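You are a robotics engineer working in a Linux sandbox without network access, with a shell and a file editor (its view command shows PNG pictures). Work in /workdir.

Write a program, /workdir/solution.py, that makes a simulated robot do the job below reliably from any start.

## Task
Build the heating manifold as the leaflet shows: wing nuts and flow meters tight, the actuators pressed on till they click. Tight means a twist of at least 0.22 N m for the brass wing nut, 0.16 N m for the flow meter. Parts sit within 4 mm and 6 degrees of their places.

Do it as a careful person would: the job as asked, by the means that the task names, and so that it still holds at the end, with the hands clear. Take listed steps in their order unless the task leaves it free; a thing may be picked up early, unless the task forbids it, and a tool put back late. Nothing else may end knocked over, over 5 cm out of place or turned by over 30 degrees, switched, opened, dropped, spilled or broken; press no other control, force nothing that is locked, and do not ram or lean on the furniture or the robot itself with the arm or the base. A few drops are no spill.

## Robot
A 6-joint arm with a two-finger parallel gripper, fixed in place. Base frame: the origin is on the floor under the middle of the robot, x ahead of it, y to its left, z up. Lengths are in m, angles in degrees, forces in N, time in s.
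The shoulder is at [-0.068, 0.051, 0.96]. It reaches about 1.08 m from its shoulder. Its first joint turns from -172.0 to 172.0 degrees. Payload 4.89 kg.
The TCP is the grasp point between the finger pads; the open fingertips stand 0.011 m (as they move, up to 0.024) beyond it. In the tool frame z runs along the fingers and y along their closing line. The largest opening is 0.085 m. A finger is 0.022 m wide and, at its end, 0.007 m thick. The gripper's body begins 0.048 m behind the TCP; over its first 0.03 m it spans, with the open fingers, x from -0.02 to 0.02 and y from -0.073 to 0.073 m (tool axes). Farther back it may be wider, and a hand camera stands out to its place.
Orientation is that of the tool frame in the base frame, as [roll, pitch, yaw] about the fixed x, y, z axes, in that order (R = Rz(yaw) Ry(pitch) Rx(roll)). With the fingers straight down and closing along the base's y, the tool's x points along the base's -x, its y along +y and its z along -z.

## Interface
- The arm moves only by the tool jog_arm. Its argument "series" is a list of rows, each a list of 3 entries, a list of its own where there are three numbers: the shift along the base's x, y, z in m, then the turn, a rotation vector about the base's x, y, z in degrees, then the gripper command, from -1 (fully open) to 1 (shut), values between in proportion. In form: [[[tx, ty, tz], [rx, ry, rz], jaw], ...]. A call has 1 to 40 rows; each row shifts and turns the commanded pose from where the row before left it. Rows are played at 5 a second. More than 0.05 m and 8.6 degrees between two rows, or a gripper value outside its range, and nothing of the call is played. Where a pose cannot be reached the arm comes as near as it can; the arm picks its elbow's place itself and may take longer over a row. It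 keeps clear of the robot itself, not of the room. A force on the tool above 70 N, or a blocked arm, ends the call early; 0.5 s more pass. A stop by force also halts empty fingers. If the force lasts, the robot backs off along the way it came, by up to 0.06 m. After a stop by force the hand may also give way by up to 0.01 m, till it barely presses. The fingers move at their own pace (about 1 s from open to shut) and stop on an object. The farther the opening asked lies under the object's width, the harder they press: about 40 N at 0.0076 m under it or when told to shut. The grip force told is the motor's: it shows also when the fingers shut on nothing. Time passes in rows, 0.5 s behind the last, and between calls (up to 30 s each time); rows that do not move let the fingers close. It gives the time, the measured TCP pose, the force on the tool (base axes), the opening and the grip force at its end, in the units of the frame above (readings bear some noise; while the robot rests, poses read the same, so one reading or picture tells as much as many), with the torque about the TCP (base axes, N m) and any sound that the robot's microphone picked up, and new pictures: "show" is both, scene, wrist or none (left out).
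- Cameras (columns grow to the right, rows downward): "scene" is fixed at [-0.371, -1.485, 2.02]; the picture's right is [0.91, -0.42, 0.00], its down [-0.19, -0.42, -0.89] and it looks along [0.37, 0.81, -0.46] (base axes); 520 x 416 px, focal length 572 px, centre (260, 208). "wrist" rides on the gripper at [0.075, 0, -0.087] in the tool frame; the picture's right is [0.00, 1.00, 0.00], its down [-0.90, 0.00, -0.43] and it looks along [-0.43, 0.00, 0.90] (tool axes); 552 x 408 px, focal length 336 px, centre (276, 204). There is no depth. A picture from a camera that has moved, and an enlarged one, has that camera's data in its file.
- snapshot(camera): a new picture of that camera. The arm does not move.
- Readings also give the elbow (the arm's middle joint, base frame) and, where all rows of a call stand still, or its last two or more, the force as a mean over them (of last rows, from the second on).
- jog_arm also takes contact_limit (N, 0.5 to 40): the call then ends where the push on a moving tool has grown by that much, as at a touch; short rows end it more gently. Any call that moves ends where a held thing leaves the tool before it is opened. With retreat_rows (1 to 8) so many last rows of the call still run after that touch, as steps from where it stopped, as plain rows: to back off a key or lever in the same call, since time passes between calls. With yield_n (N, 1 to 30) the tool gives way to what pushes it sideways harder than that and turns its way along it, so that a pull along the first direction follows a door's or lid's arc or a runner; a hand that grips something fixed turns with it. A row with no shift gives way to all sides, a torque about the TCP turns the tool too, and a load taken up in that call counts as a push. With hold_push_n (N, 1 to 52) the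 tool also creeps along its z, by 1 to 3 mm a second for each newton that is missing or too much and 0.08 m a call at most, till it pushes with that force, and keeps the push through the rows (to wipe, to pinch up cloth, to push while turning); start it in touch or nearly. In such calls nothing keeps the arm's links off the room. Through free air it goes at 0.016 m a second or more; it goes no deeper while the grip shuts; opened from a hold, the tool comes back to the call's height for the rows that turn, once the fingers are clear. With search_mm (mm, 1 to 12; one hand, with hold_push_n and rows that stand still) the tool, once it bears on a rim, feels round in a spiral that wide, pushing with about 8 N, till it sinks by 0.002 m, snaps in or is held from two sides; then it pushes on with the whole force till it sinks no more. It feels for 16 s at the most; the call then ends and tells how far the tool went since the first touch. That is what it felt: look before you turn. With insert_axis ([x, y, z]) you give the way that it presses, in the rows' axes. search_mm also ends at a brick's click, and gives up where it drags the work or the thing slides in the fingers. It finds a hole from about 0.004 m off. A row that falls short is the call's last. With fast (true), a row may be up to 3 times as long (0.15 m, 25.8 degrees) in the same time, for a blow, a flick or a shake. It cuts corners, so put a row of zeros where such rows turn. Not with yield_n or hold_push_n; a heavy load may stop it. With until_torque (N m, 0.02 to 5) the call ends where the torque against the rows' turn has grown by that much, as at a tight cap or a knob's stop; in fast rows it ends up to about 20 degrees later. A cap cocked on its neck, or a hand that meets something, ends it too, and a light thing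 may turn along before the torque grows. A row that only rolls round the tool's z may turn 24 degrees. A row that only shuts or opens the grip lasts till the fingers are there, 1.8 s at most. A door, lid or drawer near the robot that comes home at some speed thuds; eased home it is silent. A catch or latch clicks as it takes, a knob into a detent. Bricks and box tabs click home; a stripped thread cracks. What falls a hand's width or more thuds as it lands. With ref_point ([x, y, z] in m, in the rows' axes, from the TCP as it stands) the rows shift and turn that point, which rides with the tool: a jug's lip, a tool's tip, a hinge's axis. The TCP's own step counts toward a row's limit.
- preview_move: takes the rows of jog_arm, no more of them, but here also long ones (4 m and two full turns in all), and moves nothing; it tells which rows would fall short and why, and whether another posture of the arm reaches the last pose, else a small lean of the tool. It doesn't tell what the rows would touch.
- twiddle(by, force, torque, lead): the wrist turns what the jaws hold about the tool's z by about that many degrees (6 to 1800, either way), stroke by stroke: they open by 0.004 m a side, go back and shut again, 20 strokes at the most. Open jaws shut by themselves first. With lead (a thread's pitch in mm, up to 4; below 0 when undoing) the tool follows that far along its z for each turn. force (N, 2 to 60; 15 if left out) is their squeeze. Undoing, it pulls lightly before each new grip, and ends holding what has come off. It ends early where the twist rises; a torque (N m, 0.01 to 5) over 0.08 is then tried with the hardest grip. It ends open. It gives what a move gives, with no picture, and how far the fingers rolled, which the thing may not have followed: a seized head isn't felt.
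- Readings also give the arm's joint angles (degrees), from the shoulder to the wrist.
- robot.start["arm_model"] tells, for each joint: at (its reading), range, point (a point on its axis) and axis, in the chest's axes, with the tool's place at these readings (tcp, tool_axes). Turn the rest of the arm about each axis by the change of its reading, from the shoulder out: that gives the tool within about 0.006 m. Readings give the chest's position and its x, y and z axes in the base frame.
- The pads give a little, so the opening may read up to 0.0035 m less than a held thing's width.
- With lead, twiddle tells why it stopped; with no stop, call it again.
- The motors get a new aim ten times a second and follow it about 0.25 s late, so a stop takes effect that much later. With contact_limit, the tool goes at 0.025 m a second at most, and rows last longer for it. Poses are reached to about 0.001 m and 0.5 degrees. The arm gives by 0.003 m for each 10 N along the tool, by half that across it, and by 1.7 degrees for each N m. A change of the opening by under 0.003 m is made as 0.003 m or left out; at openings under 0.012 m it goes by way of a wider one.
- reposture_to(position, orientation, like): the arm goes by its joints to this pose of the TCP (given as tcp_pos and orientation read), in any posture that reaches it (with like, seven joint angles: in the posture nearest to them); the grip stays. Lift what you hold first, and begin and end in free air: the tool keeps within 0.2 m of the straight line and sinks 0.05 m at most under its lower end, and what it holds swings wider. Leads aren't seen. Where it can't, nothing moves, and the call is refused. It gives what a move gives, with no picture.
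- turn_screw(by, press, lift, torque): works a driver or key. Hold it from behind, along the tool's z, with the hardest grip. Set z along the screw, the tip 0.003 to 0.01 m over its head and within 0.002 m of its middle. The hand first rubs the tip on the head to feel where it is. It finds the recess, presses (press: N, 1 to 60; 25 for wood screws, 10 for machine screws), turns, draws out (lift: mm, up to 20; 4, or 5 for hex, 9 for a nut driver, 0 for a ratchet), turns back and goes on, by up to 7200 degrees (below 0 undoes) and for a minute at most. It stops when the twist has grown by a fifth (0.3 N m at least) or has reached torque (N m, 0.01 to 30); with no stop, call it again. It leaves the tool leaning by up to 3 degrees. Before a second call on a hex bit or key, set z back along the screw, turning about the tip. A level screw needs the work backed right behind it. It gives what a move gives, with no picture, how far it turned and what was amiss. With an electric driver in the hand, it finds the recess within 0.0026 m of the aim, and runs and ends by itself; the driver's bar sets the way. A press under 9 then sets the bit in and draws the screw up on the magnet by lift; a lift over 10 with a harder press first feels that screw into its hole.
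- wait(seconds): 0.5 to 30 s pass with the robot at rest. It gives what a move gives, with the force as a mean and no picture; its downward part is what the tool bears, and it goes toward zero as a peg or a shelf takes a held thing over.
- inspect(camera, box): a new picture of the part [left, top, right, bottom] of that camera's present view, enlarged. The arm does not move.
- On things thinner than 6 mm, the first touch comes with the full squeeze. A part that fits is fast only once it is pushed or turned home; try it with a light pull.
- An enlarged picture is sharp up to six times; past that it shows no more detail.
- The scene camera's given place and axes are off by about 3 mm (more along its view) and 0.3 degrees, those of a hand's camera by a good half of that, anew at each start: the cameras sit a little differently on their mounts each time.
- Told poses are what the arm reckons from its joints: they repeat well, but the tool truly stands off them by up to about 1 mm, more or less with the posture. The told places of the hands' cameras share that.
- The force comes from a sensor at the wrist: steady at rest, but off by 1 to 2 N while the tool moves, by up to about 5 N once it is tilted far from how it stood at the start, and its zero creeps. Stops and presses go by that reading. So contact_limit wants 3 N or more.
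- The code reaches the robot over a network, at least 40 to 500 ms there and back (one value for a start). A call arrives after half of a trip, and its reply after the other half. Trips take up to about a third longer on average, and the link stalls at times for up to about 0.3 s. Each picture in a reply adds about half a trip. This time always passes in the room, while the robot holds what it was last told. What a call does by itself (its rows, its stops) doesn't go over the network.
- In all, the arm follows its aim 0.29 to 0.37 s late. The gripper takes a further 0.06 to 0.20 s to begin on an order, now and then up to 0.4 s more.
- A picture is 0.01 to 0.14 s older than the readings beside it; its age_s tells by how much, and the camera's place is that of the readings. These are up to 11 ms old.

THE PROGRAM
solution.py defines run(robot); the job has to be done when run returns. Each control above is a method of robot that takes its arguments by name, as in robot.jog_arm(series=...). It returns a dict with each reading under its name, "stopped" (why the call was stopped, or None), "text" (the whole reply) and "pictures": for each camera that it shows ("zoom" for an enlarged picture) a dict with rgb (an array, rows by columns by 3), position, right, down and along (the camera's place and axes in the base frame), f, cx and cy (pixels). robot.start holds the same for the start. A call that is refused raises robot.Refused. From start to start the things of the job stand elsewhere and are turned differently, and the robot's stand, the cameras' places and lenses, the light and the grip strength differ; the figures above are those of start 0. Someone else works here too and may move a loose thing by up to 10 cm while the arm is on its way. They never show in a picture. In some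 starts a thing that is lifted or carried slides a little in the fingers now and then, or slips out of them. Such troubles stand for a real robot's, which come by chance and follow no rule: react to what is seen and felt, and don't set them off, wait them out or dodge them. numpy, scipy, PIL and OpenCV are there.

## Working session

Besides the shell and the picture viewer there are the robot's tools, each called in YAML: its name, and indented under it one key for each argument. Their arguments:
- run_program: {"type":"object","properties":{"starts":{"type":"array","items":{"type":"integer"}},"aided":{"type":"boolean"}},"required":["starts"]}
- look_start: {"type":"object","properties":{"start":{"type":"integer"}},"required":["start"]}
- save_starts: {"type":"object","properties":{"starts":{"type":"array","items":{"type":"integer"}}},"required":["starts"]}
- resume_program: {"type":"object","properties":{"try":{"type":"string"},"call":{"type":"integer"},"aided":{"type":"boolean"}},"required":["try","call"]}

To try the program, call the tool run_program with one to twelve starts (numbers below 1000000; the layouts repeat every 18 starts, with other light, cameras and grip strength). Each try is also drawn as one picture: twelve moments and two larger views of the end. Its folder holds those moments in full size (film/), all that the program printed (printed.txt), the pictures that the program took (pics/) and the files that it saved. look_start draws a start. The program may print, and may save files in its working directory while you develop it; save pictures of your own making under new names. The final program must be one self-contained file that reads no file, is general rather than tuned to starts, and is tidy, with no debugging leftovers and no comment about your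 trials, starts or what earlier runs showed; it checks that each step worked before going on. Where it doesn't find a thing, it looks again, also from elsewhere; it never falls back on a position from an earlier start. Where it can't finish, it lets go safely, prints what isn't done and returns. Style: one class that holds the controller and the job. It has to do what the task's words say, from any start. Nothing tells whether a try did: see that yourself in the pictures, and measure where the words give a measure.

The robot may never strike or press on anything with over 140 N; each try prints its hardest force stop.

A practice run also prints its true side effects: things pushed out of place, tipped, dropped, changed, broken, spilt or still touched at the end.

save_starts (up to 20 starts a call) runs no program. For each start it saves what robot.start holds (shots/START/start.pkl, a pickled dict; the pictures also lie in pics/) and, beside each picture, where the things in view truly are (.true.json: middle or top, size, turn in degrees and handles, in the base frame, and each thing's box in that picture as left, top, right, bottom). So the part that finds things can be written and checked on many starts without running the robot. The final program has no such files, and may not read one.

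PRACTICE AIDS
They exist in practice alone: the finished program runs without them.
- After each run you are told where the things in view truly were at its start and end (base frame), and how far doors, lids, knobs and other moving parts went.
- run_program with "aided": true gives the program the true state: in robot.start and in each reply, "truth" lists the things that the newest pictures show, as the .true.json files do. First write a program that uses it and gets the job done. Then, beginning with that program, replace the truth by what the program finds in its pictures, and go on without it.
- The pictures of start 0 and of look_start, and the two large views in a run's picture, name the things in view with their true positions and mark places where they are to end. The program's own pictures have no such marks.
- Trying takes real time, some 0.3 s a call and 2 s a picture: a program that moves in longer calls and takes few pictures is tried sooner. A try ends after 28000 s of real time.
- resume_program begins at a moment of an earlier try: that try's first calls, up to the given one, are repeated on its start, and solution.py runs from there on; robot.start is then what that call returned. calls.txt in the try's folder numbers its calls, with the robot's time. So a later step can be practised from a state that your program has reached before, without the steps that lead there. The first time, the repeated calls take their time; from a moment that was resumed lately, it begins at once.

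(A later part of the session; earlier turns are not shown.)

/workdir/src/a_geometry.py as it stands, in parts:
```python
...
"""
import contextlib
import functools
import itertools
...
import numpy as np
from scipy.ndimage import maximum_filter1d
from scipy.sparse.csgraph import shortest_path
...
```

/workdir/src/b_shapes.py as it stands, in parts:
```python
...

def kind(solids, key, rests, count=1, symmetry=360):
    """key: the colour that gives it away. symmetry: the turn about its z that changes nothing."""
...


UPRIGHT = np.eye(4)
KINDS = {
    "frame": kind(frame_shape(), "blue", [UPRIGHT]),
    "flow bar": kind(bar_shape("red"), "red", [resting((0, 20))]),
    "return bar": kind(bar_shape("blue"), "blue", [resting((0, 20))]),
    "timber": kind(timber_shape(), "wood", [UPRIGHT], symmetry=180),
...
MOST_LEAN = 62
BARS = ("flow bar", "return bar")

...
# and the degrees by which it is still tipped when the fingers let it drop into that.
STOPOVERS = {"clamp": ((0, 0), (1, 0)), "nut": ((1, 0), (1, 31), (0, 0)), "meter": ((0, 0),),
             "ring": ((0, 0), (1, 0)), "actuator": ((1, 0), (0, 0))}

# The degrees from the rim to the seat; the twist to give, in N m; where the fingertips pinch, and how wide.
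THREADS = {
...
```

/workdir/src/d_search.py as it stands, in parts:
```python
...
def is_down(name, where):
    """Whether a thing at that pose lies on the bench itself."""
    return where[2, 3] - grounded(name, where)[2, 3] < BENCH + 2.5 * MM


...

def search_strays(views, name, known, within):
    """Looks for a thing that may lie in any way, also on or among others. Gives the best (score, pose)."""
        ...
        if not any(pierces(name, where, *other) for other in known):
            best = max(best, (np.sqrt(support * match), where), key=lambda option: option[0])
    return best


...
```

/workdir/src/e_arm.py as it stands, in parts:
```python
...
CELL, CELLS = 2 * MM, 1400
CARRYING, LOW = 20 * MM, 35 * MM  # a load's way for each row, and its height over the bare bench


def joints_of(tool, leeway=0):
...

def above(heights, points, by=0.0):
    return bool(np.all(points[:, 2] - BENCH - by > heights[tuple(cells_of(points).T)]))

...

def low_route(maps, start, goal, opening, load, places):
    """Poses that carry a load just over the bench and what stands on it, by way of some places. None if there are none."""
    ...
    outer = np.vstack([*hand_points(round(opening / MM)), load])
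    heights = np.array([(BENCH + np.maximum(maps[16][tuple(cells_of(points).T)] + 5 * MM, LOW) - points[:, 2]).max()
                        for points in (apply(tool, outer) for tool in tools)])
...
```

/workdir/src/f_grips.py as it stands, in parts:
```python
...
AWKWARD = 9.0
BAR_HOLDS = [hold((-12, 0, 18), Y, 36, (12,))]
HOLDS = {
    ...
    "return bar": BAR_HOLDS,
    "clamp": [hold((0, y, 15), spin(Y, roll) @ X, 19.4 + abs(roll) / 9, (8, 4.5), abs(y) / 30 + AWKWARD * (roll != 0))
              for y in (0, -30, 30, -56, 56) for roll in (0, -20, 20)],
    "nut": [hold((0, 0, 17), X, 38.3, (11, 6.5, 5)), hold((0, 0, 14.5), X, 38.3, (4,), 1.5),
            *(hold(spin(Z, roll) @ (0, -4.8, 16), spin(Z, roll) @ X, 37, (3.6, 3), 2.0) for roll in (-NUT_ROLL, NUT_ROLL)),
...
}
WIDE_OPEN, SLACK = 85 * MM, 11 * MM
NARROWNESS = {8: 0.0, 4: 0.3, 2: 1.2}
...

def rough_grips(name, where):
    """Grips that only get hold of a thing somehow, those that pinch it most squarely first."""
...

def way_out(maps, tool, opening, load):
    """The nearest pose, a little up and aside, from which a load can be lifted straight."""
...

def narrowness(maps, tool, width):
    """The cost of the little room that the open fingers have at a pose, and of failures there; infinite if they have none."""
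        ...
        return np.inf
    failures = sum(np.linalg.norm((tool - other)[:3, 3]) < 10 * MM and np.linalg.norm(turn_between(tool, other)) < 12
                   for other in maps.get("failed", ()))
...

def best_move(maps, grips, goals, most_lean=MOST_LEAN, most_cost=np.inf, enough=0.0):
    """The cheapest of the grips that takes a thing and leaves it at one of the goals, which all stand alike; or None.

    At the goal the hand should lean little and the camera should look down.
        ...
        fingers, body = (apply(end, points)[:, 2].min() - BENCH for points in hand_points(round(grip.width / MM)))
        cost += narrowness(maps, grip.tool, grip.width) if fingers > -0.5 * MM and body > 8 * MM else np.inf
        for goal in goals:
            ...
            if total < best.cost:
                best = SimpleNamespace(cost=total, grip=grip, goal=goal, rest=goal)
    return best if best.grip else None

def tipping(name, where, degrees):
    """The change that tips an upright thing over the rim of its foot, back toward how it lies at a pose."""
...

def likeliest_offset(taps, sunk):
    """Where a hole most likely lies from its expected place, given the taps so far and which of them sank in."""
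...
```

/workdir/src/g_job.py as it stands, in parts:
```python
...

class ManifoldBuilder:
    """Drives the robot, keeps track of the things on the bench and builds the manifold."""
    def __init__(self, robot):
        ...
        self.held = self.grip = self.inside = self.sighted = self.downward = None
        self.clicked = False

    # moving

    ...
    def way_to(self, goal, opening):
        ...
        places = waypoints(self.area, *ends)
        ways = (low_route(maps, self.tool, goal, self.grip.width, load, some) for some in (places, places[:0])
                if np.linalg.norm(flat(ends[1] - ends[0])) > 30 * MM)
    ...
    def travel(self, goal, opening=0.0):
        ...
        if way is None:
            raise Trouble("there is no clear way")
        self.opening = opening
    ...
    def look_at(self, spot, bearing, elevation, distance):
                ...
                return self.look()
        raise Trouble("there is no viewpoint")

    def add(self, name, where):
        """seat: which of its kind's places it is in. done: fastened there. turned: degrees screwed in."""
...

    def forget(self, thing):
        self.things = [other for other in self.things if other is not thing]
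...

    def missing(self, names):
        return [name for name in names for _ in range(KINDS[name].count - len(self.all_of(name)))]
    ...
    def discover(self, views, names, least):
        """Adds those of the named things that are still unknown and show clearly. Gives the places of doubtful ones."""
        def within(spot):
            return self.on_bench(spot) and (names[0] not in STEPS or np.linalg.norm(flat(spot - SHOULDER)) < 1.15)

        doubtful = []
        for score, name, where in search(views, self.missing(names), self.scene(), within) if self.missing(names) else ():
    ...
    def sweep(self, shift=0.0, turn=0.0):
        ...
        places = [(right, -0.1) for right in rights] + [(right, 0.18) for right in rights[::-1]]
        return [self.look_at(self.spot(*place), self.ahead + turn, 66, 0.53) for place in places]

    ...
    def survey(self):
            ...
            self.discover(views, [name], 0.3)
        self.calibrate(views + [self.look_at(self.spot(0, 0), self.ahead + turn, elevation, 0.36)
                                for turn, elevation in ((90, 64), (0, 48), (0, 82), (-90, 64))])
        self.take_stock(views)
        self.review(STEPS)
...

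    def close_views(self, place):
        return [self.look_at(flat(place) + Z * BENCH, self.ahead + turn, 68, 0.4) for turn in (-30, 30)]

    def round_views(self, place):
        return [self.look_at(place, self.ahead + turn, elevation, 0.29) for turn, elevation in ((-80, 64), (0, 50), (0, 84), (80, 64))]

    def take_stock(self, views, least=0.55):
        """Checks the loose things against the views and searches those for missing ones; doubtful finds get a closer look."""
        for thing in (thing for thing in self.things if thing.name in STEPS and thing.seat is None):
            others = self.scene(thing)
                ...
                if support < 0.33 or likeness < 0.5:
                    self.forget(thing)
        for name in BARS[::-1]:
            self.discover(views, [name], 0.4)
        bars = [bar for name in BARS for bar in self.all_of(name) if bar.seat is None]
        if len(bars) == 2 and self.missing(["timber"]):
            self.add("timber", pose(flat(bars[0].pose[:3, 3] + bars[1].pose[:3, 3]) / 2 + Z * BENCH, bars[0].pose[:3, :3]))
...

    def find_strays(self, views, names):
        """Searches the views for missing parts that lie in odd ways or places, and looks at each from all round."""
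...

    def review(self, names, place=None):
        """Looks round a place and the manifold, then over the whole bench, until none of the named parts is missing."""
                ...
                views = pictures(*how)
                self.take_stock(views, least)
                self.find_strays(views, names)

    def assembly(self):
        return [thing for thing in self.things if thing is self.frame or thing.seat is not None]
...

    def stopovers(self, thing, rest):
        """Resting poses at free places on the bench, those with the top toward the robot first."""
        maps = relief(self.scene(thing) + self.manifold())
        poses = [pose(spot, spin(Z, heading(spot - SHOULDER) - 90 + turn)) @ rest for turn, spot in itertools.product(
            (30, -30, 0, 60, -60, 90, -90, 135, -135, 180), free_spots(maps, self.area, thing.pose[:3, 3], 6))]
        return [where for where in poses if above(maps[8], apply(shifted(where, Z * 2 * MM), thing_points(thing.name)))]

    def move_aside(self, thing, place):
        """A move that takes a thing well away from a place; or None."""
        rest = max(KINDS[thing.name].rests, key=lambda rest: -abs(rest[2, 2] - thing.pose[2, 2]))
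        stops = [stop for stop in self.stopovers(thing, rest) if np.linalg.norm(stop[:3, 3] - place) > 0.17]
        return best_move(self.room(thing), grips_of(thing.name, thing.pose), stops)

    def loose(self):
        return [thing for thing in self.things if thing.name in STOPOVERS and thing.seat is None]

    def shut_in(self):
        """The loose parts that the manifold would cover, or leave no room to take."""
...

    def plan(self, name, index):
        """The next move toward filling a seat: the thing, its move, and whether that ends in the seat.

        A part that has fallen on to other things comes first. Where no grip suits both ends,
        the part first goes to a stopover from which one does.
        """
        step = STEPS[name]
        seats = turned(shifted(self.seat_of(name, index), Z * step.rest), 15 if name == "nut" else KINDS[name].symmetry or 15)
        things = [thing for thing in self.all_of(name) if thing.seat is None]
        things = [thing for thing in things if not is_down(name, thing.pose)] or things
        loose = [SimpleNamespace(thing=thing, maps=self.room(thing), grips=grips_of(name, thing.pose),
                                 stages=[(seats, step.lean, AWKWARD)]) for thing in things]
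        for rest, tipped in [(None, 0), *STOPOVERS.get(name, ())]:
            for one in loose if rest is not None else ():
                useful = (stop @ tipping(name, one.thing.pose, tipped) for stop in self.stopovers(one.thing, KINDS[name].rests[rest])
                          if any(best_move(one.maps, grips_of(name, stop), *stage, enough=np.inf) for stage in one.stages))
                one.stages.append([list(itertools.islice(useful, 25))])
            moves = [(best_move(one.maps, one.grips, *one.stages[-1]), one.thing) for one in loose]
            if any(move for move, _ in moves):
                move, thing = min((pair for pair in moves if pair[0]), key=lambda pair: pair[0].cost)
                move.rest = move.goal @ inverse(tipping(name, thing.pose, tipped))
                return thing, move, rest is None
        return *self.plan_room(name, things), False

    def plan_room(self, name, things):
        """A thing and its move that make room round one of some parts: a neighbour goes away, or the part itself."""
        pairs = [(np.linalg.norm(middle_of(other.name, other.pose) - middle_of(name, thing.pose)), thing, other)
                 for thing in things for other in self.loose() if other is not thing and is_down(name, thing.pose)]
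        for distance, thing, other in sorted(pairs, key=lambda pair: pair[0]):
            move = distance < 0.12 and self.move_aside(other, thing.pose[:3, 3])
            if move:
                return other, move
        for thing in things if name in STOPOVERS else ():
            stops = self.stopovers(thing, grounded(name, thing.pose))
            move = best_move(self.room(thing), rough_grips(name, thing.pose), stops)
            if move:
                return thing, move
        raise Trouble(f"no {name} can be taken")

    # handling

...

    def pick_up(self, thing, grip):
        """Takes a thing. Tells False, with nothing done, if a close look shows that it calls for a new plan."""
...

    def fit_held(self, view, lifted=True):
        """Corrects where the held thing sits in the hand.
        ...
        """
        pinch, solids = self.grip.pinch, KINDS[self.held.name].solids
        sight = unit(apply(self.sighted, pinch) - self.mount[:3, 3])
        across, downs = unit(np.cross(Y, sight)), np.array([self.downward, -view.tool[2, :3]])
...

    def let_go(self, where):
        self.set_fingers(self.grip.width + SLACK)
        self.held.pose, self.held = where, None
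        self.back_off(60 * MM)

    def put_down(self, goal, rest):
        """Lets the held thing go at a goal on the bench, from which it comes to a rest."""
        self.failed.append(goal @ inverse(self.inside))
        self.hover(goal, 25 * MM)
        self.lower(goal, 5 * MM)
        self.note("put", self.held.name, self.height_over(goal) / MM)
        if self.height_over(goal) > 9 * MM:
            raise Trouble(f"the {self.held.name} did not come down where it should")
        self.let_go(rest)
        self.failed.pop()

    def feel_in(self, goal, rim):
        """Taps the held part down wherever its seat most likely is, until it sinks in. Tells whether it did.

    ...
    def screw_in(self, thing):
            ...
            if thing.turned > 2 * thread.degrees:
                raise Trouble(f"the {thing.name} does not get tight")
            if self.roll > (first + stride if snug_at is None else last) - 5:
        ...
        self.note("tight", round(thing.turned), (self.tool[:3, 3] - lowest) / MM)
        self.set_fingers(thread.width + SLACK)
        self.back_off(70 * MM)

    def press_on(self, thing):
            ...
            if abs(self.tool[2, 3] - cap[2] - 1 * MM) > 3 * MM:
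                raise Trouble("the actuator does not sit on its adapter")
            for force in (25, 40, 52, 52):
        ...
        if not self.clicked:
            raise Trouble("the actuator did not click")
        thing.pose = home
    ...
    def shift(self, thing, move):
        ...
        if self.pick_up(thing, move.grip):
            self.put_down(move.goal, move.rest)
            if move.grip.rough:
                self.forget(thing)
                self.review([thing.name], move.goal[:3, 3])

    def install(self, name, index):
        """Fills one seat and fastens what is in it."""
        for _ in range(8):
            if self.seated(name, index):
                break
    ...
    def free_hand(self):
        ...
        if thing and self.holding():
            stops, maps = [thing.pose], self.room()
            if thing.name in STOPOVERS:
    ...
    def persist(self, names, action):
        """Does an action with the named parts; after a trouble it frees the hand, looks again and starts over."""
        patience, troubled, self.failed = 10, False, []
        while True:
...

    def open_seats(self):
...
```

View /workdir/pics/a.png

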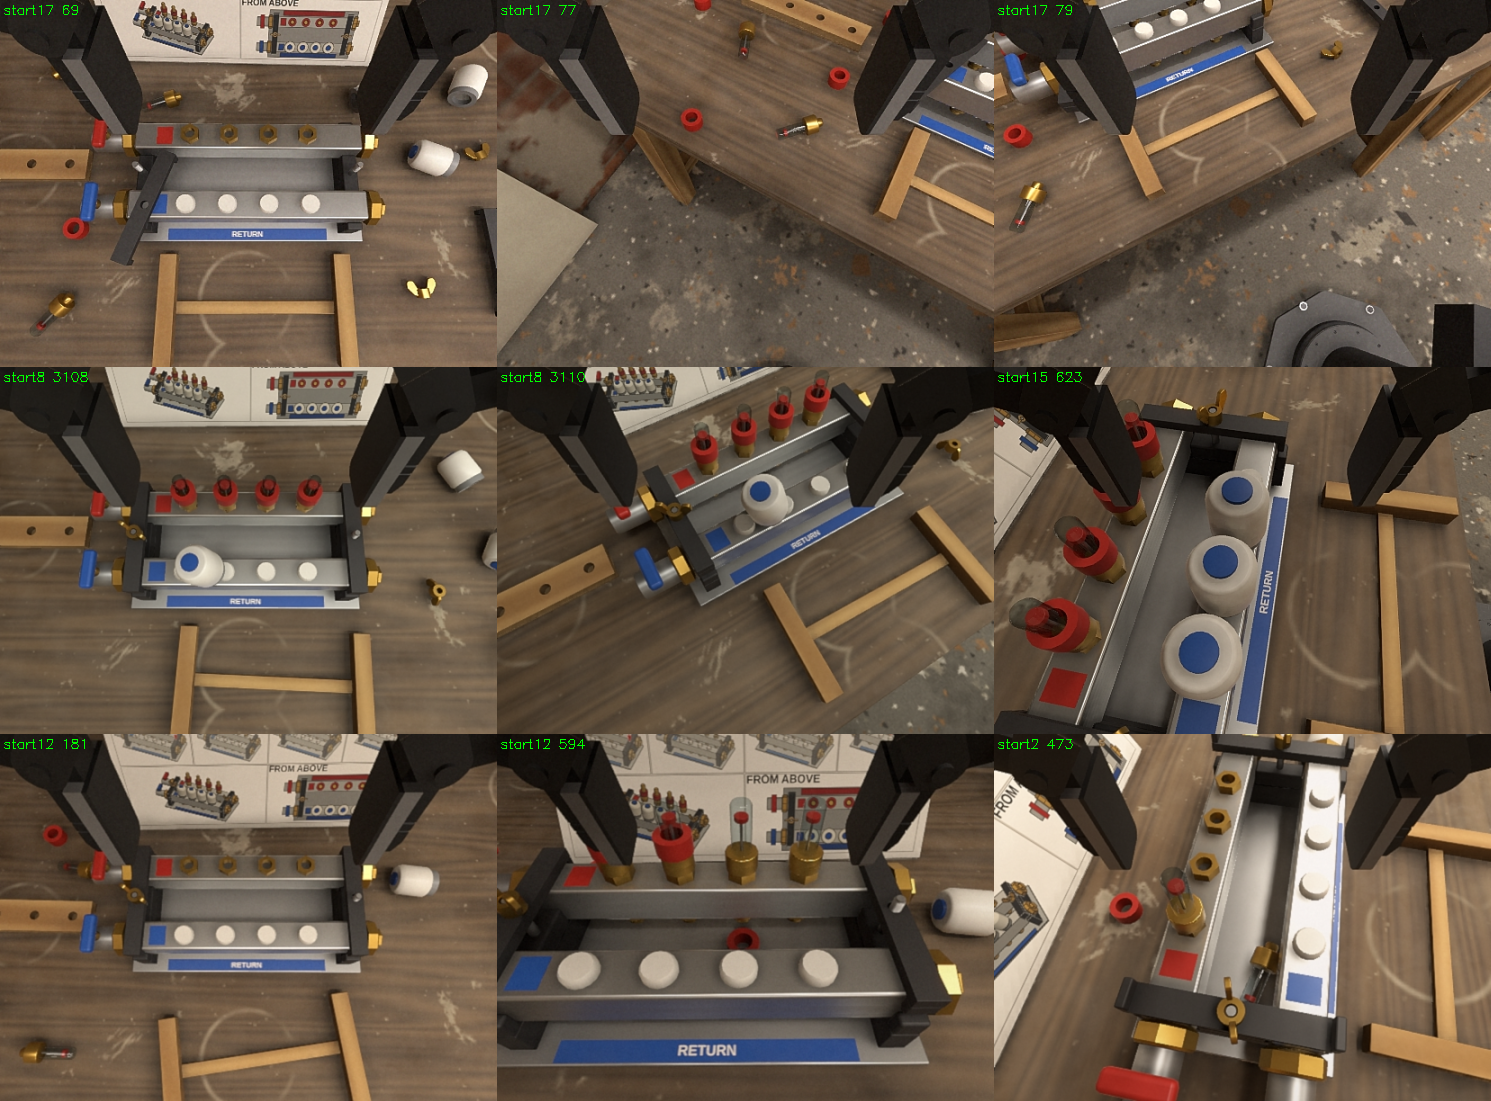

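```bash
cd /workdir && cp -r src /tmp/src_029 && cat /tmp/ed.py && cat > /tmp/e1.py <<'E'
import sys; sys.path.insert(0,'/tmp')
from ed import *
A,B,D,E_,F,G=('src/'+f for f in ('a_geometry.py','b_shapes.py','d_search.py','e_arm.py','f_grips.py','g_job.py'))
sub(A,"from scipy.ndimage import maximum_filter1d","from scipy.ndimage import map_coordinates, maximum_filter1d")
sub(A,"import contextlib\n","import collections\nimport contextlib\n")
# shapes
sub(B,'''UPRIGHT = np.eye(4)
KINDS''','''UPRIGHT = np.eye(4)
BAR_RESTS = [resting((0, 20)), resting((18, 23), 90), resting((18, 23), -90)]
KINDS''')
sub(B,'"red", [resting((0, 20))])','"red", BAR_RESTS)')
sub(B,'"blue", [resting((0, 20))])','"blue", BAR_RESTS)')
sub(B,'''def kind(solids''','''def y_up(name, where):
    """Of the poses that a thing's symmetry makes the same, the one whose y axis points up the most."""
    twins = (where @ pose(rotation=spin(Z, a)) for a in range(0, 360, KINDS[name].symmetry or 1))
    return max(twins, key=lambda twin: twin[2, 1])


def kind(solids''')
between(B,'STOPOVERS = {"clamp"','# The degrees from the rim','''STOPOVERS = {"clamp": ((0, 0), (0, 45), (0, 60)), "nut": ((1, 0), (1, 31), (0, 0), (0, 40)), "meter": ((0, 0),),
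             "ring": ((0, 0), (1, 0)), "actuator": ((1, 0), (0, 0))} | dict.fromkeys(BARS, ((0, 30), (0, -30), (0, 0)))

''')
# search
sub(D,"< BENCH + 2.5 * MM","< BENCH + 4.5 * MM")
sub(D,'''def search_strays(views, name, known, within):''','''def search_strays(views, name, known, within):''')
sub(D,"best = max(best, (np.sqrt(support * match), where), key","best = max(best, (np.sqrt(support * match), y_up(name, where)), key")
# arm
sub(E_,'''def above(heights''','''def clearances(scene, place):
    """A function that tells how far points near a place are from the bench and all things, also beneath these."""
    corner, shape, far = flat(place) + (-0.15, -0.15, BENCH), (150, 150, 90), 8 * MM
    field = np.full(shape, far)
    for s in (s for solids, where in scene for s in carried(solids, where)):
        bounds = np.array([s.corners.min(0) - far, s.corners.max(0) + far]) - corner
        block = tuple(map(slice, *np.clip(bounds // CELL, 0, shape).astype(int)))
        points = corner + np.moveaxis(np.mgrid[block], 0, -1) * CELL
        field[block] = np.minimum(field[block], (points @ s.planes[:, :3].T + s.planes[:, 3]).max(-1))
    return lambda points: np.minimum(map_coordinates(field, (points - corner).T / CELL, order=1, cval=far), points[:, 2] - BENCH)


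def above(heights''')
sub(E_,"def low_route(maps, start, goal, opening, load, places):","def low_route(maps, start, goal, opening, load, headroom, places):")
sub(E_,"maps[16][tuple(cells_of(points).T)] + 5 * MM, LOW)","maps[16][tuple(cells_of(points).T)] + headroom, LOW)")
# grips
sub(F,"BAR_HOLDS = [hold((-12, 0, 18), Y, 36, (12,))]","BAR_HOLDS = [hold((-12, 0, 18), Y, 36, (12,)), hold((0, 0, 18), Z, 36, (12,), AWKWARD)]")
between(F,'    "clamp": [hold(','    "nut": [hold','''    "clamp": [hold((0, y, 15), across, width, (8, 4.5), abs(y) / 30 + cost)
              for y in (0, -30, 30, -56, 56) for across, width, cost in ((X, 19.4, 0), (Z, 10, AWKWARD))],
''')
between(F,'def rough_grips','def way_out','''def rough_grip(points, where, bearing, lean, aside, depth):
    """A grip on a thing's points, so far aside of and past their middle; it costs the more, the less squarely it pinches."""
    y, centre = toward(bearing), points.mean(0)
    axes = spin(y, lean) @ np.c_[np.cross(y, -Z), y, -Z]
    local = (points - centre) @ axes
    inward = np.minimum(11 * MM - np.abs(local[:, 0] - aside), depth - local[:, 2])
    pinched = local[inward > 2.5 * MM]
    width = np.ptp(local[inward > -2 * MM, 1]) if len(pinched) > 11 else 0
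    if not 8 * MM < width < WIDE_OPEN - SLACK:
        return None
    a, b = (pinched[k * pinched[:, 1] > (k * pinched[:, 1]).max() - 1 * MM].mean(0) for k in SIDES)
    tool = pose(centre + axes @ (aside, (a + b)[1] / 2, depth - tip_reach(width)), axes)
    flaws = (lean / 45, angle(b - a + 1e-9, Y) / 20, (width - np.ptp(pinched[:, 1])) / (3 * MM),
             np.hypot(aside, depth - 6 * MM) / (15 * MM), ((a + b)[0] / 2 - aside) / (8 * MM))
    return SimpleNamespace(tool=tool, inside=inverse(tool) @ where, width=width, skims=False, rough=True,
                           pinch=apply(inverse(where), centre + axes @ (a + b) / 2), cost=np.sum(np.square(flaws)))


def rough_grips(name, where, scene, failed):
    """Grips that get hold of a thing somehow, straight along the fingers, however it is hemmed in. The best come first."""
    def rated(trial):
        grip = rough_grip(points, where, *trial)
        if grip is None or joints_of(grip.tool) is None:
            return SimpleNamespace(cost=np.inf)
        hand = np.vstack(hand_points(round((grip.width + SLACK) / MM)))
        pressed = np.maximum(1.5 * MM - room(np.vstack([apply(grip.tool, hand), apply(withdrawn(grip.tool, 25 * MM), hand[::3])])), 0)
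        snags = room(np.vstack([points[::8] - grip.tool[:3, 2] * out * MM for out in (12, 24, 36, 48)])) < 0
        grip.trial, grip.clear = trial, not pressed.any()
        grip.cost += 20 * snags.mean() + failures(failed, grip.tool) + 2 * pressed.any() + np.sqrt(pressed.sum() / MM)
        return grip

    points, random = apply(where, skin(KINDS[name].solids, 2.5 * MM)), np.random.default_rng(len(failed))
    room, span = clearances(scene, points.mean(0)), np.array([180, 60, 25 * MM, 18 * MM])
    trials, grips = random.uniform(-span, span, (4000, 4)), []
    for spread in (0.15, 0.1, 0.06, 0.04, 0.02, 0):
        grips = sorted(grips + [grip for grip in map(rated, trials) if grip.cost < np.inf], key=lambda grip: grip.cost)
        trials = np.reshape([grip.trial for grip in grips[:40] * 25], (-1, 4))
        trials = np.clip(trials + random.normal(size=trials.shape) * spread * span, -span * (2, 1, 2, 2), span * (2, 1, 2, 2))
    return [grip for grip in grips if grip.clear][:200]


''')
sub(F,'''def narrowness(maps''','''def withdrawn(tool, distance):
    """The pose so far out of a grip, along the fingers."""
    return shifted(tool, -tool[:3, 2] * distance)


def failures(failed, tool):
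    """The cost of the earlier failures at about a pose."""
    return 4 * sum(np.linalg.norm((tool - other)[:3, 3]) < 10 * MM and np.linalg.norm(turn_between(tool, other)) < 12
                   for other in failed)


def narrowness(maps''')
between(F,"    failures = sum(np.linalg","\n\ndef best_move","""    room = next(cost for margin, cost in NARROWNESS.items() if is_clear(maps, tool, width + SLACK, margin))
    return room + failures(maps.get("failed", ()), tool)
""")
sub(F,"        cost += narrowness(maps, grip.tool, grip.width) if fingers > -0.5 * MM and body > 8 * MM else np.inf",
"""        start = withdrawn(grip.tool, APPROACH + 30 * MM) if grip.rough else grip.tool
        cost += narrowness(maps, start, grip.width) if fingers > -0.5 * MM and body > 8 * MM else np.inf""")
sub(F,"WIDE_OPEN, SLACK = 85 * MM, 11 * MM","WIDE_OPEN, SLACK, APPROACH = 85 * MM, 11 * MM, 60 * MM")
between(F,"def tipping(","def likeliest_offset",'''def tipping(name, rest, degrees):
    """The change that tips a resting thing about its x axis, over the edge that it then stands on."""
    up, corners, turn = rest[2, :3], KINDS[name].corners, spin(X, degrees)
    corners = corners[corners[:, 2] >= 0]
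    edge = corners[np.argmin(corners @ turn.T @ up)]
    return pose(edge - up * (edge @ up - (corners @ up).min()), turn) @ pose(-edge)


''')
E
python3 /tmp/e1.py; grep -n "60 \* MM" src/*.py
```

```text
import sys
def sub(f,a,b):
    p='/workdir/src/'+f; s=open(p).read()
    assert s.count(a)==1,(f,s.count(a),a[:60]); open(p,'w').write(s.replace(a,b))
def between(f,a,z,b):
    p='/workdir/src/'+f; s=open(p).read()
    assert s.count(a)==1,(f,s.count(a),a[:60]); i=s.index(a); j=s.index(z,i+1) if z else len(s); open(p,'w').write(s[:i]+b+s[j:])
src/f_grips.py:99:    if joints_of(tool) is None or joints_of(backed(tool, 60 * MM)) is None:
src/g_job.py:408:        self.travel(backed(grip.tool, 60 * MM), grip.width + SLACK)
src/g_job.py:504:        self.back_off(60 * MM)
src/g_job.py:591:        self.travel(shifted(lined_up(), Z * 60 * MM), THREADS[thing.name].width + SLACK)
src/g_job.py:602:            self.glide(shifted(lined_up(), Z * 60 * MM))
src/g_job.py:727:        self.back_off(LOW if thing else 60 * MM)Traceback (most recent call last):
  File "/tmp/e1.py", line 4, in <module>
    sub(A,"from scipy.ndimage import maximum_filter1d","from scipy.ndimage import map_coordinates, maximum_filter1d")
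    ~~~^^^^^^^^^^^^^^^^^^^^^^^^^^^^^^^^^^^^^^^^^^^^^^^^^^^^^^^^^^^^^^^^^^^^^^^^^^^^^^^^^^^^^^^^^^^^^^^^^^^^^^^^^^^^^^
  File "/tmp/ed.py", line 3, in sub
    p='/workdir/src/'+f; s=open(p).read()
                           ~~~~^^^
FileNotFoundError: [Errno 2] No such file or directory: '/workdir/src/src/a_geometry.py'
```

```bash
cd /workdir && python3 - <<'E'
s=open('/tmp/e1.py').read()
s=s.replace("('src/'+f for f","(f for f")
s=s.replace('''    "clamp": [hold((0, y, 15), across, width, (8, 4.5), abs(y) / 30 + cost)
              for y in (0, -30, 30, -56, 56) for across, width, cost in ((X, 19.4, 0), (Z, 10, AWKWARD))],
''','''    "clamp": [hold((0, y, 15), spin(Y, roll) @ X, width, (8, 4.5), abs(y) / 30 + AWKWARD * (roll != 0))
              for y in (0, -30, 30, -56, 56) for roll, width in ((0, 19.4), (-20, 21.6), (20, 21.6), (90, 10))],
''')
open('/tmp/e1.py','w').write(s)
E
python3 /tmp/e1.py && cat > /tmp/e2.py <<'E'
import sys; sys.path.insert(0,'/tmp')
from ed import *
G='g_job.py'; F='f_grips.py'
sub(F,"joints_of(backed(tool, 60 * MM))","joints_of(backed(tool, APPROACH))")
sub(G,'''class ManifoldBuilder:''','''class OutOfReach(Trouble):
    """The hand can't get to where it should go."""


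class ManifoldBuilder:''')
sub(G,'raise Trouble("there is no clear way")','raise OutOfReach("there is no clear way")')
sub(G,'''        raise Trouble("there is no viewpoint")
''','''        raise OutOfReach("there is no viewpoint")

    def views_of(self, viewpoints):
        """Pictures from those (spot, turn, elevation, distance) viewpoints that the arm can get near to."""
        views = []
        for spot, turn, elevation, distance in viewpoints:
            with contextlib.suppress(OutOfReach):
                views.append(self.look_at(spot, self.ahead + turn, elevation, distance))
        return views
''')
sub(G,"return [self.look_at(self.spot(*place), self.ahead + turn, 66, 0.53) for place in places]","return self.views_of((self.spot(*place), turn, 66, 0.53) for place in places)")
between(G,"        self.calibrate(views + [","        self.take_stock(views)","""        self.calibrate(views + self.views_of((self.spot(0, 0), turn, elevation, 0.36)
                                             for turn, elevation in ((90, 64), (0, 48), (0, 82), (-90, 64))))
""")
between(G,"    def close_views","    def take_stock",'''    def close_views(self, place):
        return self.views_of((flat(place) + Z * BENCH, turn, 68, 0.4) for turn in (-30, 30))

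    def round_views(self, place):
        return self.views_of((place, turn, elevation, 0.29) for turn, elevation in ((-90, 64), (0, 35), (0, 56), (0, 84), (90, 64)))

''')
sub(G,"views = [self.look_at(self.spot(0, 0) + Z * 0.06, self.ahead + turn, 70, 0.4) for turn in (-40, 40)]","views = self.views_of((self.spot(0, 0) + Z * 0.06, turn, 70, 0.4) for turn in (-40, 40))")
sub(G,"""        ways = (low_route(maps, self.tool, goal, self.grip.width, load, some) for some in (places, places[:0])""",
"""        headroom = SAG if self.grip.rough or self.held.name in BARS else 5 * MM
        ways = (low_route(maps, self.tool, goal, self.grip.width, load, headroom, some) for some in (places, places[:0])""")
sub('e_arm.py',"for each row, and its height over the bare bench\n","for each row, and its height over the bare bench\nSAG = 35 * MM  # how much lower than thought a heavy or roughly held load may hang\n")
between(G,"    def add(self","    def forget",'''    def add(self, name, where, seat=None, stray=False):
        """seat: which of its kind's places it is in. stray: it has fallen on to other things.

        done: it is fastened in its seat. turned: the degrees that it is screwed in.
        """
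        self.things.append(SimpleNamespace(name=name, pose=where, seat=seat, stray=stray, done=False, turned=0.0))

''')
sub(G,'''        def within(spot):
            return self.on_bench(spot) and (names[0] not in STEPS or np.linalg.norm(flat(spot - SHOULDER)) < 1.15)
''','''        def within(spot):
            shaded = any(np.all(np.abs(apply(inverse(bar.pose), spot)[:2]) < (0.13, 0.045)) for bar in self.loose(BARS))
            return self.on_bench(spot) and (names[0] not in SMALL or not shaded and np.linalg.norm(flat(spot - SHOULDER)) < 1.15)
''')
sub('b_shapes.py','BARS = ("flow bar", "return bar")','BARS, SMALL = ("flow bar", "return bar"), ("clamp", "nut", "meter", "ring", "actuator")')
sub(G,"for thing in (thing for thing in self.things if thing.name in STEPS and thing.seat is None):","for thing in self.loose(STEPS):")
sub(G,"        bars = [bar for name in BARS for bar in self.all_of(name) if bar.seat is None]\n","        bars = self.loose(BARS)\n")
between(G,"    def loose(self)","    def shut_in","")
sub(G,"    def missing(self","""    def loose(self, names=SMALL):
        return [thing for thing in self.things if thing.name in names and thing.seat is None]

    def missing(self""")
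between(G,"    def find_strays","    def review",'''    def search_seats(self, views, name):
        """Adds a missing part if it has fallen right into one of its free seats."""
        free = [index for other, index in self.open_seats() if other == name and not self.seated(name, index)]
        for index in free if self.open_seats()[0][0] == name else ():
            seat = shifted(self.seat_of(name, index), Z * STEPS[name].rest)
            where, support = max((fit_resting(views, name, start, self.scene(), (3, 2, 1, 0.5))
                                  for start in turned(seat, 20)[:9 if name == "nut" else 1]), key=lambda found: found[1])
            likeness = np.mean([sighting(view, name, where, self.scene())[1] for view in views])
            self.note("seat?", name, index, support, likeness, (where - seat)[:3, 3] / MM)
            if support > 0.35 and likeness > 0.6 and np.linalg.norm((where - seat)[:3, 3]) < 2.5 * MM and self.missing([name]):
                self.add(name, where, seat=index)

    def find_strays(self, views, names):
        """Searches the views for missing parts that lie in odd ways or places, and looks at each from all round."""
        for name in self.missing(names):
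            score, where = search_strays(views, name, self.scene(), self.on_bench)
            self.note("stray?", name, score, where is not None and middle_of(name, where) / MM)
            if score > LIKELY and self.missing([name]):
                place = middle_of(name, where)
                close = self.round_views(place)
                self.take_stock(close)
                if self.missing([name]):
                    score, where = search_strays(close, name, self.scene(), lambda spots: np.linalg.norm(spots - place, axis=-1) < 0.2)
                    if score > 0.45:
                        self.note("STRAY", name, score, round(angle(where[:3, 2], Z)), apply(inverse(self.frame.pose), middle_of(name, where)) / MM, view=close[-1], things=[(name, where)])
                        self.add(name, where, stray=not is_down(name, where))

''')
sub(G,"""                self.take_stock(views, least)
                self.find_strays(views, names)""","""                self.take_stock(views, least)
                for name in set(self.missing(names)):
                    self.search_seats(views, name)
                self.find_strays(views, names)""")
between(G,"    def stopovers","    def move_aside",'''    def stopovers(self, thing, rest):
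        """Resting poses at free places on the bench, those with the top toward the robot first; for a bar, on the timber."""
        if thing.name in BARS:
            return [stop for timber in self.all_of("timber") for k in SIDES
                    for stop in turned(timber.pose @ pose(Y * 39 * MM * k) @ rest, 180)
                    if not any(overlap((thing.name, stop), (other.name, other.pose)) for other in self.loose(STEPS) if other is not thing)]
        maps = relief(self.scene(thing) + self.manifold())
        poses = [pose(spot, spin(Z, heading(spot - SHOULDER) - 90 + turn)) @ rest for turn, spot in itertools.product(
            (30, -30, 0, 60, -60, 90, -90, 135, -135, 180), free_spots(maps, self.area, thing.pose[:3, 3], 6))]
        return [where for where in poses if above(maps[8], apply(shifted(where, Z * 2 * MM), thing_points(thing.name)))]

''')
between(G,"    def plan(self","    # handling",'''    def plan(self, name, index):
        """The next move toward filling a seat: the thing, its move, and whether that ends in the seat.

        A part that has fallen on to other things is first brought back to the bench. Where no
        grip suits both ends, the part first goes to a stopover from which one does.
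        """
        step, things = STEPS[name], self.loose([name])
        strays = [thing for thing in things if thing.stray and name in SMALL]
        if strays:
            return *self.plan_roughly(name, strays), False
        seats = turned(shifted(self.seat_of(name, index), Z * step.rest), 15 if name == "nut" else KINDS[name].symmetry or 15)
        loose = [SimpleNamespace(thing=thing, maps=self.room(thing), grips=grips_of(name, thing.pose),
                                 stages=[(seats, step.lean, AWKWARD)]) for thing in things]
        for way, tipped in [(None, 0), *STOPOVERS[name]]:
            rest = KINDS[name].rests[way or 0]
            for one in loose if way is not None else ():
                useful = (stop @ tipping(name, rest, tipped) for stop in self.stopovers(one.thing, rest)
                          if any(best_move(one.maps, grips_of(name, stop), *stage, enough=np.inf) for stage in one.stages))
                one.stages.append([list(itertools.islice(useful, 25))])
            moves = [(best_move(one.maps, one.grips, *one.stages[-1]), one.thing) for one in loose]
            if any(move for move, _ in moves):
                move, thing = min((pair for pair in moves if pair[0]), key=lambda pair: pair[0].cost)
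                move.drops = tipped != 0
                return thing, move, way is None
        return *(self.plan_room(name, things) or self.plan_roughly(name, things)), False

    def plan_room(self, name, things):
        """A neighbour of one of some parts, and the move that takes it away; or None."""
        pairs = [(np.linalg.norm(middle_of(other.name, other.pose) - middle_of(name, thing.pose)), thing, other)
                 for thing in things for other in self.loose() if other is not thing]
        for distance, thing, other in sorted(pairs, key=lambda pair: pair[0]):
            move = distance < 0.12 and self.move_aside(other, thing.pose[:3, 3])
            if move and np.linalg.norm(move.goal[:2, 3] - other.pose[:2, 3]) > 0.05:
                return other, move
        return None

    def plan_roughly(self, name, things):
        """One of some parts and a move that gets it somehow to a free place, to settle there in whichever way it will."""
        for thing in things if name in SMALL else ():
            grips = rough_grips(name, thing.pose, self.scene(thing), self.failed)
            tumble = spin(toward(self.random.uniform(0, 360)), 0 if thing.stray else 45)
            for lie in (pose(rotation=tumble) @ thing.pose, thing.pose):
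                move = best_move(self.room(thing), grips, self.stopovers(thing, grounded(name, lie)))
                if move:
                    move.drops = True
                    return thing, move
        raise Trouble(f"no {name} can be taken")

''')
sub(F,"goal=goal, rest=goal)","goal=goal, drops=False)")
sub(G,"        self.clicked = False\n\n    # moving","        self.clicked, self.random = False, np.random.default_rng(0)\n\n    # moving")
between(G,"    def pick_up","    def fit_held",'''    def aim(self, thing, grip):
        """The pose for a grip, by a close look at the thing; None if that calls for a new plan."""
        view, others = self.look(), self.scene(thing)
        where, support = fit_resting([view], thing.name, thing.pose, others)
        in_sight, likeness = sighting(view, thing.name, where, others)
        self.note("hover", thing.name, support, in_sight, likeness, (where - thing.pose)[:3, 3] / MM, turn_between(thing.pose, where)[2], view=view, things=[(thing.name, where)])
        if support < (0.2 if len(self.failed) > 1 else 0.3) or likeness < 0.45:
            raise self.lose(thing, f"the {thing.name} is not where it was")
        tool, thing.pose = where @ inverse(thing.pose) @ grip.tool, where
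        near = np.linalg.norm(tool[:3, 3] - grip.tool[:3, 3]) < 4 * MM and np.linalg.norm(turn_between(grip.tool, tool)) < 10
        return tool if near else None

    def pick_up(self, thing, grip):
        """Takes a thing and lifts it, by feel. Tells False, with nothing done, if it calls for a new plan."""
        def check(well, why):
            if not well:
                self.held = None
                self.set_fingers(grip.width + SLACK)
                self.glide(entry)
                raise self.lose(thing, why)

        entry = (withdrawn if grip.rough else backed)(grip.tool, APPROACH)
        self.failed.append(grip.tool)
        self.travel(entry, grip.width + SLACK)
        tool = grip.tool if grip.rough else self.aim(thing, grip)
        if tool is None:
            self.failed.pop()
            return False
        self.glide(shifted(tool, -Z * 5 * MM * grip.skims), contact_limit=4 if grip.skims else 6)
        check(np.linalg.norm(tool[:3, 3] - self.tool[:3, 3]) < (3 + grip.skims + 2 * grip.rough) * MM, f"the fingers met something by the {thing.name}")
        if grip.skims:
            self.nudge(Z * 0.8 * MM)
        self.grip, self.opening = grip, 0.0
        view = self.look()
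        if grip.rough and self.reading["opening"] > 2 * MM:
            grip.width = self.reading["opening"]
        check(self.holding(), f"the fingers missed the {thing.name}")
        miss = inverse(self.tool) @ tool
        self.held, self.downward = thing, -self.tool[2, :3]
        self.inside = self.sighted = pose(miss[:3, 3] * (1, 0, 1), spin(Y, turn_between(np.eye(4), miss)[1])) @ grip.inside
        self.fit_held(view, lifted=False)
        check(self.lift(entry), f"the {thing.name} is caught")
        self.failed.pop()
        return True

    def lift(self, entry):
        """Draws the thing just taken clear of its neighbours and raises it. Tells whether it came free."""
        if self.grip.rough:
            return not self.glide(entry, contact_limit=15) or not self.holding()
        load = apply(self.inside, thing_points(self.held.name))
        self.glide(way_out(relief(self.scene()), self.tool, self.grip.width, load), contact_limit=15)
        stopped = self.glide(backed(self.tool, LOW - 4 * MM), contact_limit=15)
        return self.height_over(self.held.pose) > 15 * MM or not stopped

''')
sub(G,"        pinch, solids = self.grip.pinch, KINDS[self.held.name].solids\n","        if self.grip.rough:\n            return\n        pinch, solids = self.grip.pinch, KINDS[self.held.name].solids\n")
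between(G,"    def let_go","    def feel_in",'''    def let_go(self, where):
        self.set_fingers(self.grip.width + SLACK)
        self.held.pose, self.held.stray, self.held = where, False, None
        self.back_off(APPROACH)

    def put_down(self, goal):
        """Lets the held thing go at a goal on the bench."""
        sag = SAG * self.grip.rough
        self.failed.append(goal @ inverse(self.inside))
        self.hover(goal, 25 * MM + sag)
        self.lower(goal, 5 * MM + sag)
        self.note("put", self.held.name, self.height_over(goal) / MM)
        if self.height_over(goal) > 9 * MM + sag:
            raise Trouble(f"the {self.held.name} did not come down where it should")
        self.let_go(goal)
        self.failed.pop()

''')
sub(G,"self.put_down(move.goal, move.rest)\n            if move.grip.rough:","self.put_down(move.goal)\n            if move.drops:")
sub(G,"self.review([thing.name], move.goal[:3, 3])","self.review([thing.name], middle_of(thing.name, move.goal))")
between(G,"            stops, maps = [thing.pose], self.room()","        self.forget(thing)\n        self.held = None",'''            stops, maps = self.stopovers(thing, grounded(thing.name, thing.pose)), self.room()
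            stops = [*stops, thing.pose] if thing.stray else [thing.pose, *stops]
            self.put_down(min(stops, key=lambda at: round(
                min(narrowness(maps, shifted(at, Z * 2 * MM) @ inverse(self.inside), self.grip.width), 99))))
''')
sub(G,"self.back_off(LOW if thing else 60 * MM)","self.back_off(LOW if thing else APPROACH)")
sub(G,"self.travel(shifted(lined_up(), Z * 60 * MM)","self.travel(shifted(lined_up(), Z * APPROACH)")
sub(G,"self.glide(shifted(lined_up(), Z * 60 * MM))","self.glide(shifted(lined_up(), Z * APPROACH))")
# seat anew
sub(G,'''    def aim(self''','''    def unseat(self, thing, why):
        """The trouble of a part that has to be taken out of its seat and set in anew."""
        thing.pose = pose(shifted(self.seat_of(thing.name, thing.seat), Z * STEPS[thing.name].rest)[:3, 3], thing.pose[:3, :3])
        thing.seat, thing.turned = None, 0.0
        return Trouble(why)

    def aim(self''')
sub(G,'''                raise Trouble(f"the {thing.name} does not get tight")''','''                self.set_fingers(thread.width + SLACK)
                raise self.unseat(thing, f"the {thing.name} does not get tight")''')
sub(G,'raise Trouble("the actuator does not sit on its adapter")','raise self.unseat(thing, "the actuator does not sit on its adapter")')
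sub(G,'raise Trouble("the actuator did not click")','raise self.unseat(thing, "the actuator did not click")')
between(G,"        patience, troubled, self.failed = 10","    def open_seats",'''        troubles, self.failed = collections.Counter(), []
        while True:
            try:
                if troubles:
                    self.free_hand()
                    place = flat(self.tool[:3, 3]) + Z * (BENCH + 20 * MM)
                    self.find_manifold()
                    self.review(names, place)
                action()
                self.checkpoint()
                return
            except Trouble as trouble:
                self.note("TROUBLE", trouble)
                self.checkpoint()
                troubles[str(trouble)] += 1
                if troubles[str(trouble)] >= 4 or sum(troubles.values()) >= 10:
                    raise

''')
sub(G,"        for _ in range(8):\n            if self.seated(name, index):","        for _ in range(7):\n            if self.seated(name, index):")
E
python3 /tmp/e2.py; python3 mk.py body.py; cat dev.py tstray.py tih2.py tplan2.py | head -80
```

```text
import os,pickle,glob,sys
_d=os.path.dirname(os.path.abspath(__file__))
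for _f in sorted(glob.glob(_d+'/src/[a-f]_*.py')): exec(compile(open(_f).read(),_f,'exec'))
np.set_printoptions(precision=4,suppress=True,linewidth=150)
if 'MOUNT' not in globals(): MOUNT=pose((0.075,0,-0.087),Rotation.from_euler('xz',(-25.47,90),degrees=True).as_matrix())
def rundir(st): return glob.glob(f'/workdir/runs/00[56]_start{st}')[0]+'/'
def benchcol(st): return np.median(pickle.load(open(rundir(st)+'s1.pkl','rb'))[0]['rgb'][20:250].reshape(-1,3),0)
def truth(st): return pickle.load(open(rundir(st)+'truth.pkl','rb'))
def mkview(f,st,corr=np.eye(4),hand=True):
    pic,l=pickle.load(open(f if f.endswith('.pkl') else f+'.pkl','rb'))
    R=Rotation.from_matrix(np.c_[pic['right'],pic['down'],pic['along']]).as_matrix()
    told=pose(pic['position'],R)
    v=SimpleNamespace(told=told,pose=told@corr,f=pic['f'],centre=np.array([pic['cx'],pic['cy']]),size=np.array(pic['rgb'].shape[1::-1]),rgb=pic['rgb'],maps=colour_maps(pic['rgb'],benchcol(st)),hand=[])
    tool=pose(l['tcp_pos'],Rotation.from_euler('xyz',l['orientation'],degrees=True).as_matrix()); v.tool=tool
    if '/00' not in f or '/008' in f:
        Rt=R@MOUNT[:3,:3].T; v.tool=tool=pose(tool[:3,3],Rt); v.told=tool@MOUNT; v.pose=v.told@corr
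    if hand: v.hand=[(hand_shape(round(l['opening']/MM))[:8],tool)]
    return v
def draw(view,items,scale=1.0,others=(),gamma=0.8):
    im=(255*(view.rgb[:,:,::-1]/255.)**gamma).astype(np.uint8)
    im=cv2.resize(im,None,fx=scale,fy=scale,interpolation=cv2.INTER_CUBIC)
    for solids,where in items:
        P,px,n,c=outline(view,solids,where,others,count=900)
        for p in px*scale:
            im[min(int(p[1]),im.shape[0]-1),min(int(p[0]),im.shape[1]-1)]=(0,255,0)
    return im[::-1,::-1].copy()
def stack(ims,cols,name):
    rows=[ims[i:i+cols] for i in range(0,len(ims),cols)]
    out=[]
    for r in rows:
        H=max(i.shape[0] for i in r); out.append(np.hstack([np.pad(i,((0,H-i.shape[0]),(0,0),(0,0))) for i in r]))
    W=max(i.shape[1] for i in out)
    cv2.imwrite(f'/workdir/pics/{name}.png',np.vstack([np.pad(i,((0,0),(0,W-i.shape[1]),(0,0))) for i in out]))
def loadview(f,mount=None,bench=None):
    d=pickle.load(open(f,'rb')); rgb=d['rgb']
    b=bench if bench is not None else d['bench'] if d['bench'] is not None else np.median(rgb[...,1])*np.array([1.23,1,0.77])
    return SimpleNamespace(tool=d['tool'],pose=d['pose'] if mount is None else d['tool']@mount,f=d['f'],centre=d['centre'],size=np.array(rgb.shape[1::-1]),rgb=rgb,maps=colour_maps(rgb,b),
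        hand=[(hand_shape(round(d['opening']/MM))[:8],d['tool'])],opening=d['opening'],bench=b)
from tih2 import *
import time
NAMES={'manifold frame':'frame','flow bar':'flow bar','return bar':'return bar','bar clamp':'clamp','lock ring':'ring','brass wing nut':'nut','flow meter':'meter','valve actuator':'actuator'}
run,name=sys.argv[1:3]; V=[load(f'runs/{run}/v{int(n):03d}.pkl') for n in sys.argv[3:]]
F=V[0].scene[0][1]
known=[(KINDS[n].solids,p) for n,p,s in V[-1].scene]
t=time.time(); s,w=search_strays(V,name,known,lambda p:np.linalg.norm(flat(p-F[:3,3]),axis=-1)<.5)
print(round(s,2),'%.1fs'%(time.time()-t), w is not None and (middle_of(name,w),round(angle(w[:3,2],Z))))
print({(tuple(q['centre']),q.get('tilt')) for v in V for q in v.truth if NAMES.get(q['name'])==name})
if w is not None: stack([draw(v,[(KINDS[name].solids,w)],1,known) for v in V],3,'stray')
from dev import *
def load(f):
    d=pickle.load(open(f,'rb')); v=SimpleNamespace(**d); v.size=np.array(v.rgb.shape[1::-1]); v.maps=colour_maps(v.rgb,v.bench)
    v.hand=[(hand_shape(round(v.opening/MM))[:8],v.tool)]; v.others=[(KINDS[n].solids,p) for n,p,s in v.scene]; return v
def one(v,name,start,pinch,sig,others):
    axes=v.tool[:3,:3].T
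    sight=unit(apply(v.tool@start,pinch)-v.pose[:3,3])
    w,s=fit([v],KINDS[name].solids,v.tool@start,(4*unit(np.cross(axes[1],sight)),axes[1]),(axes[1]*sig,) if sig>1 else (),others,(4,3,2,1,.5),pinch)
    return inverse(v.tool)@w,s
if __name__=='__main__':
  for run in sys.argv[1:]:
    fs=sorted(glob.glob(f'runs/{run}/v*.pkl')); H=[pickle.load(open(f,'rb'))['held'] for f in fs]; out=[]
    for i in range(1,len(fs)):
        if H[i] and not H[i-1]:
            name,inside,grip,down,_=H[i]; a,b=load(fs[i-1]),load(fs[i]); at=a.tool@grip.inside
            oa=[(s,p) for s,p in a.others if np.linalg.norm((p-at)[:3,3])>0.008]
            sight=unit(apply(grip.inside,grip.pinch)-(inverse(a.tool)@a.pose)[:3,3]); lat=unit(np.cross(Y,sight))
            p0=apply(grip.inside,grip.pinch); r=[]
            A,sa=one(a,name,grip.inside,grip.pinch,.3,oa); Bq,sb=one(b,name,A,grip.pinch,.3,b.others); C,sc=one(b,name,A,grip.pinch,6,b.others)
            pa,pb=apply(A,grip.pinch),apply(Bq,grip.pinch)
            out.append('%s%s%d %.1f>%.1f (%.2f|%+.2f %.0f)'%(fs[i][-7:-4],name[0],angle(down,Z),(pa-p0)@lat*1e3,(pb-pa)@lat*1e3,sb,sc-sb,turn_between(A,C)[1]))
    print(run,'; '.join(out),flush=True)
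from dev import *
import time
exec(open('src/g_job.py').read())
for st in map(int,sys.argv[1:]):
    W=pickle.load(open(f'/tmp/world{st}.pkl','rb')); b=ManifoldBuilder(SimpleNamespace(start={})); t0=time.time()
    for n,w in W: b.add(n,w@pose(rotation=spin(Z,float(os.environ.get("ROLL",0)))) if n=="nut" else w)
    b.frame=b.things[0]; b.area=ConvexHull([t.pose[:2,3] for t in b.things if t.name!='carton']).equations; out=[]
    for th in b.shut_in():
        m=b.move_aside(th,b.frame.pose[:3,3]); out.append('ASIDE:'+th.name+('%d/%d'%(angle(m.grip.tool[:3,2],-Z),m.grip.width*1e3) if m else 'FAIL'))
        if m: th.pose=m.rest
```

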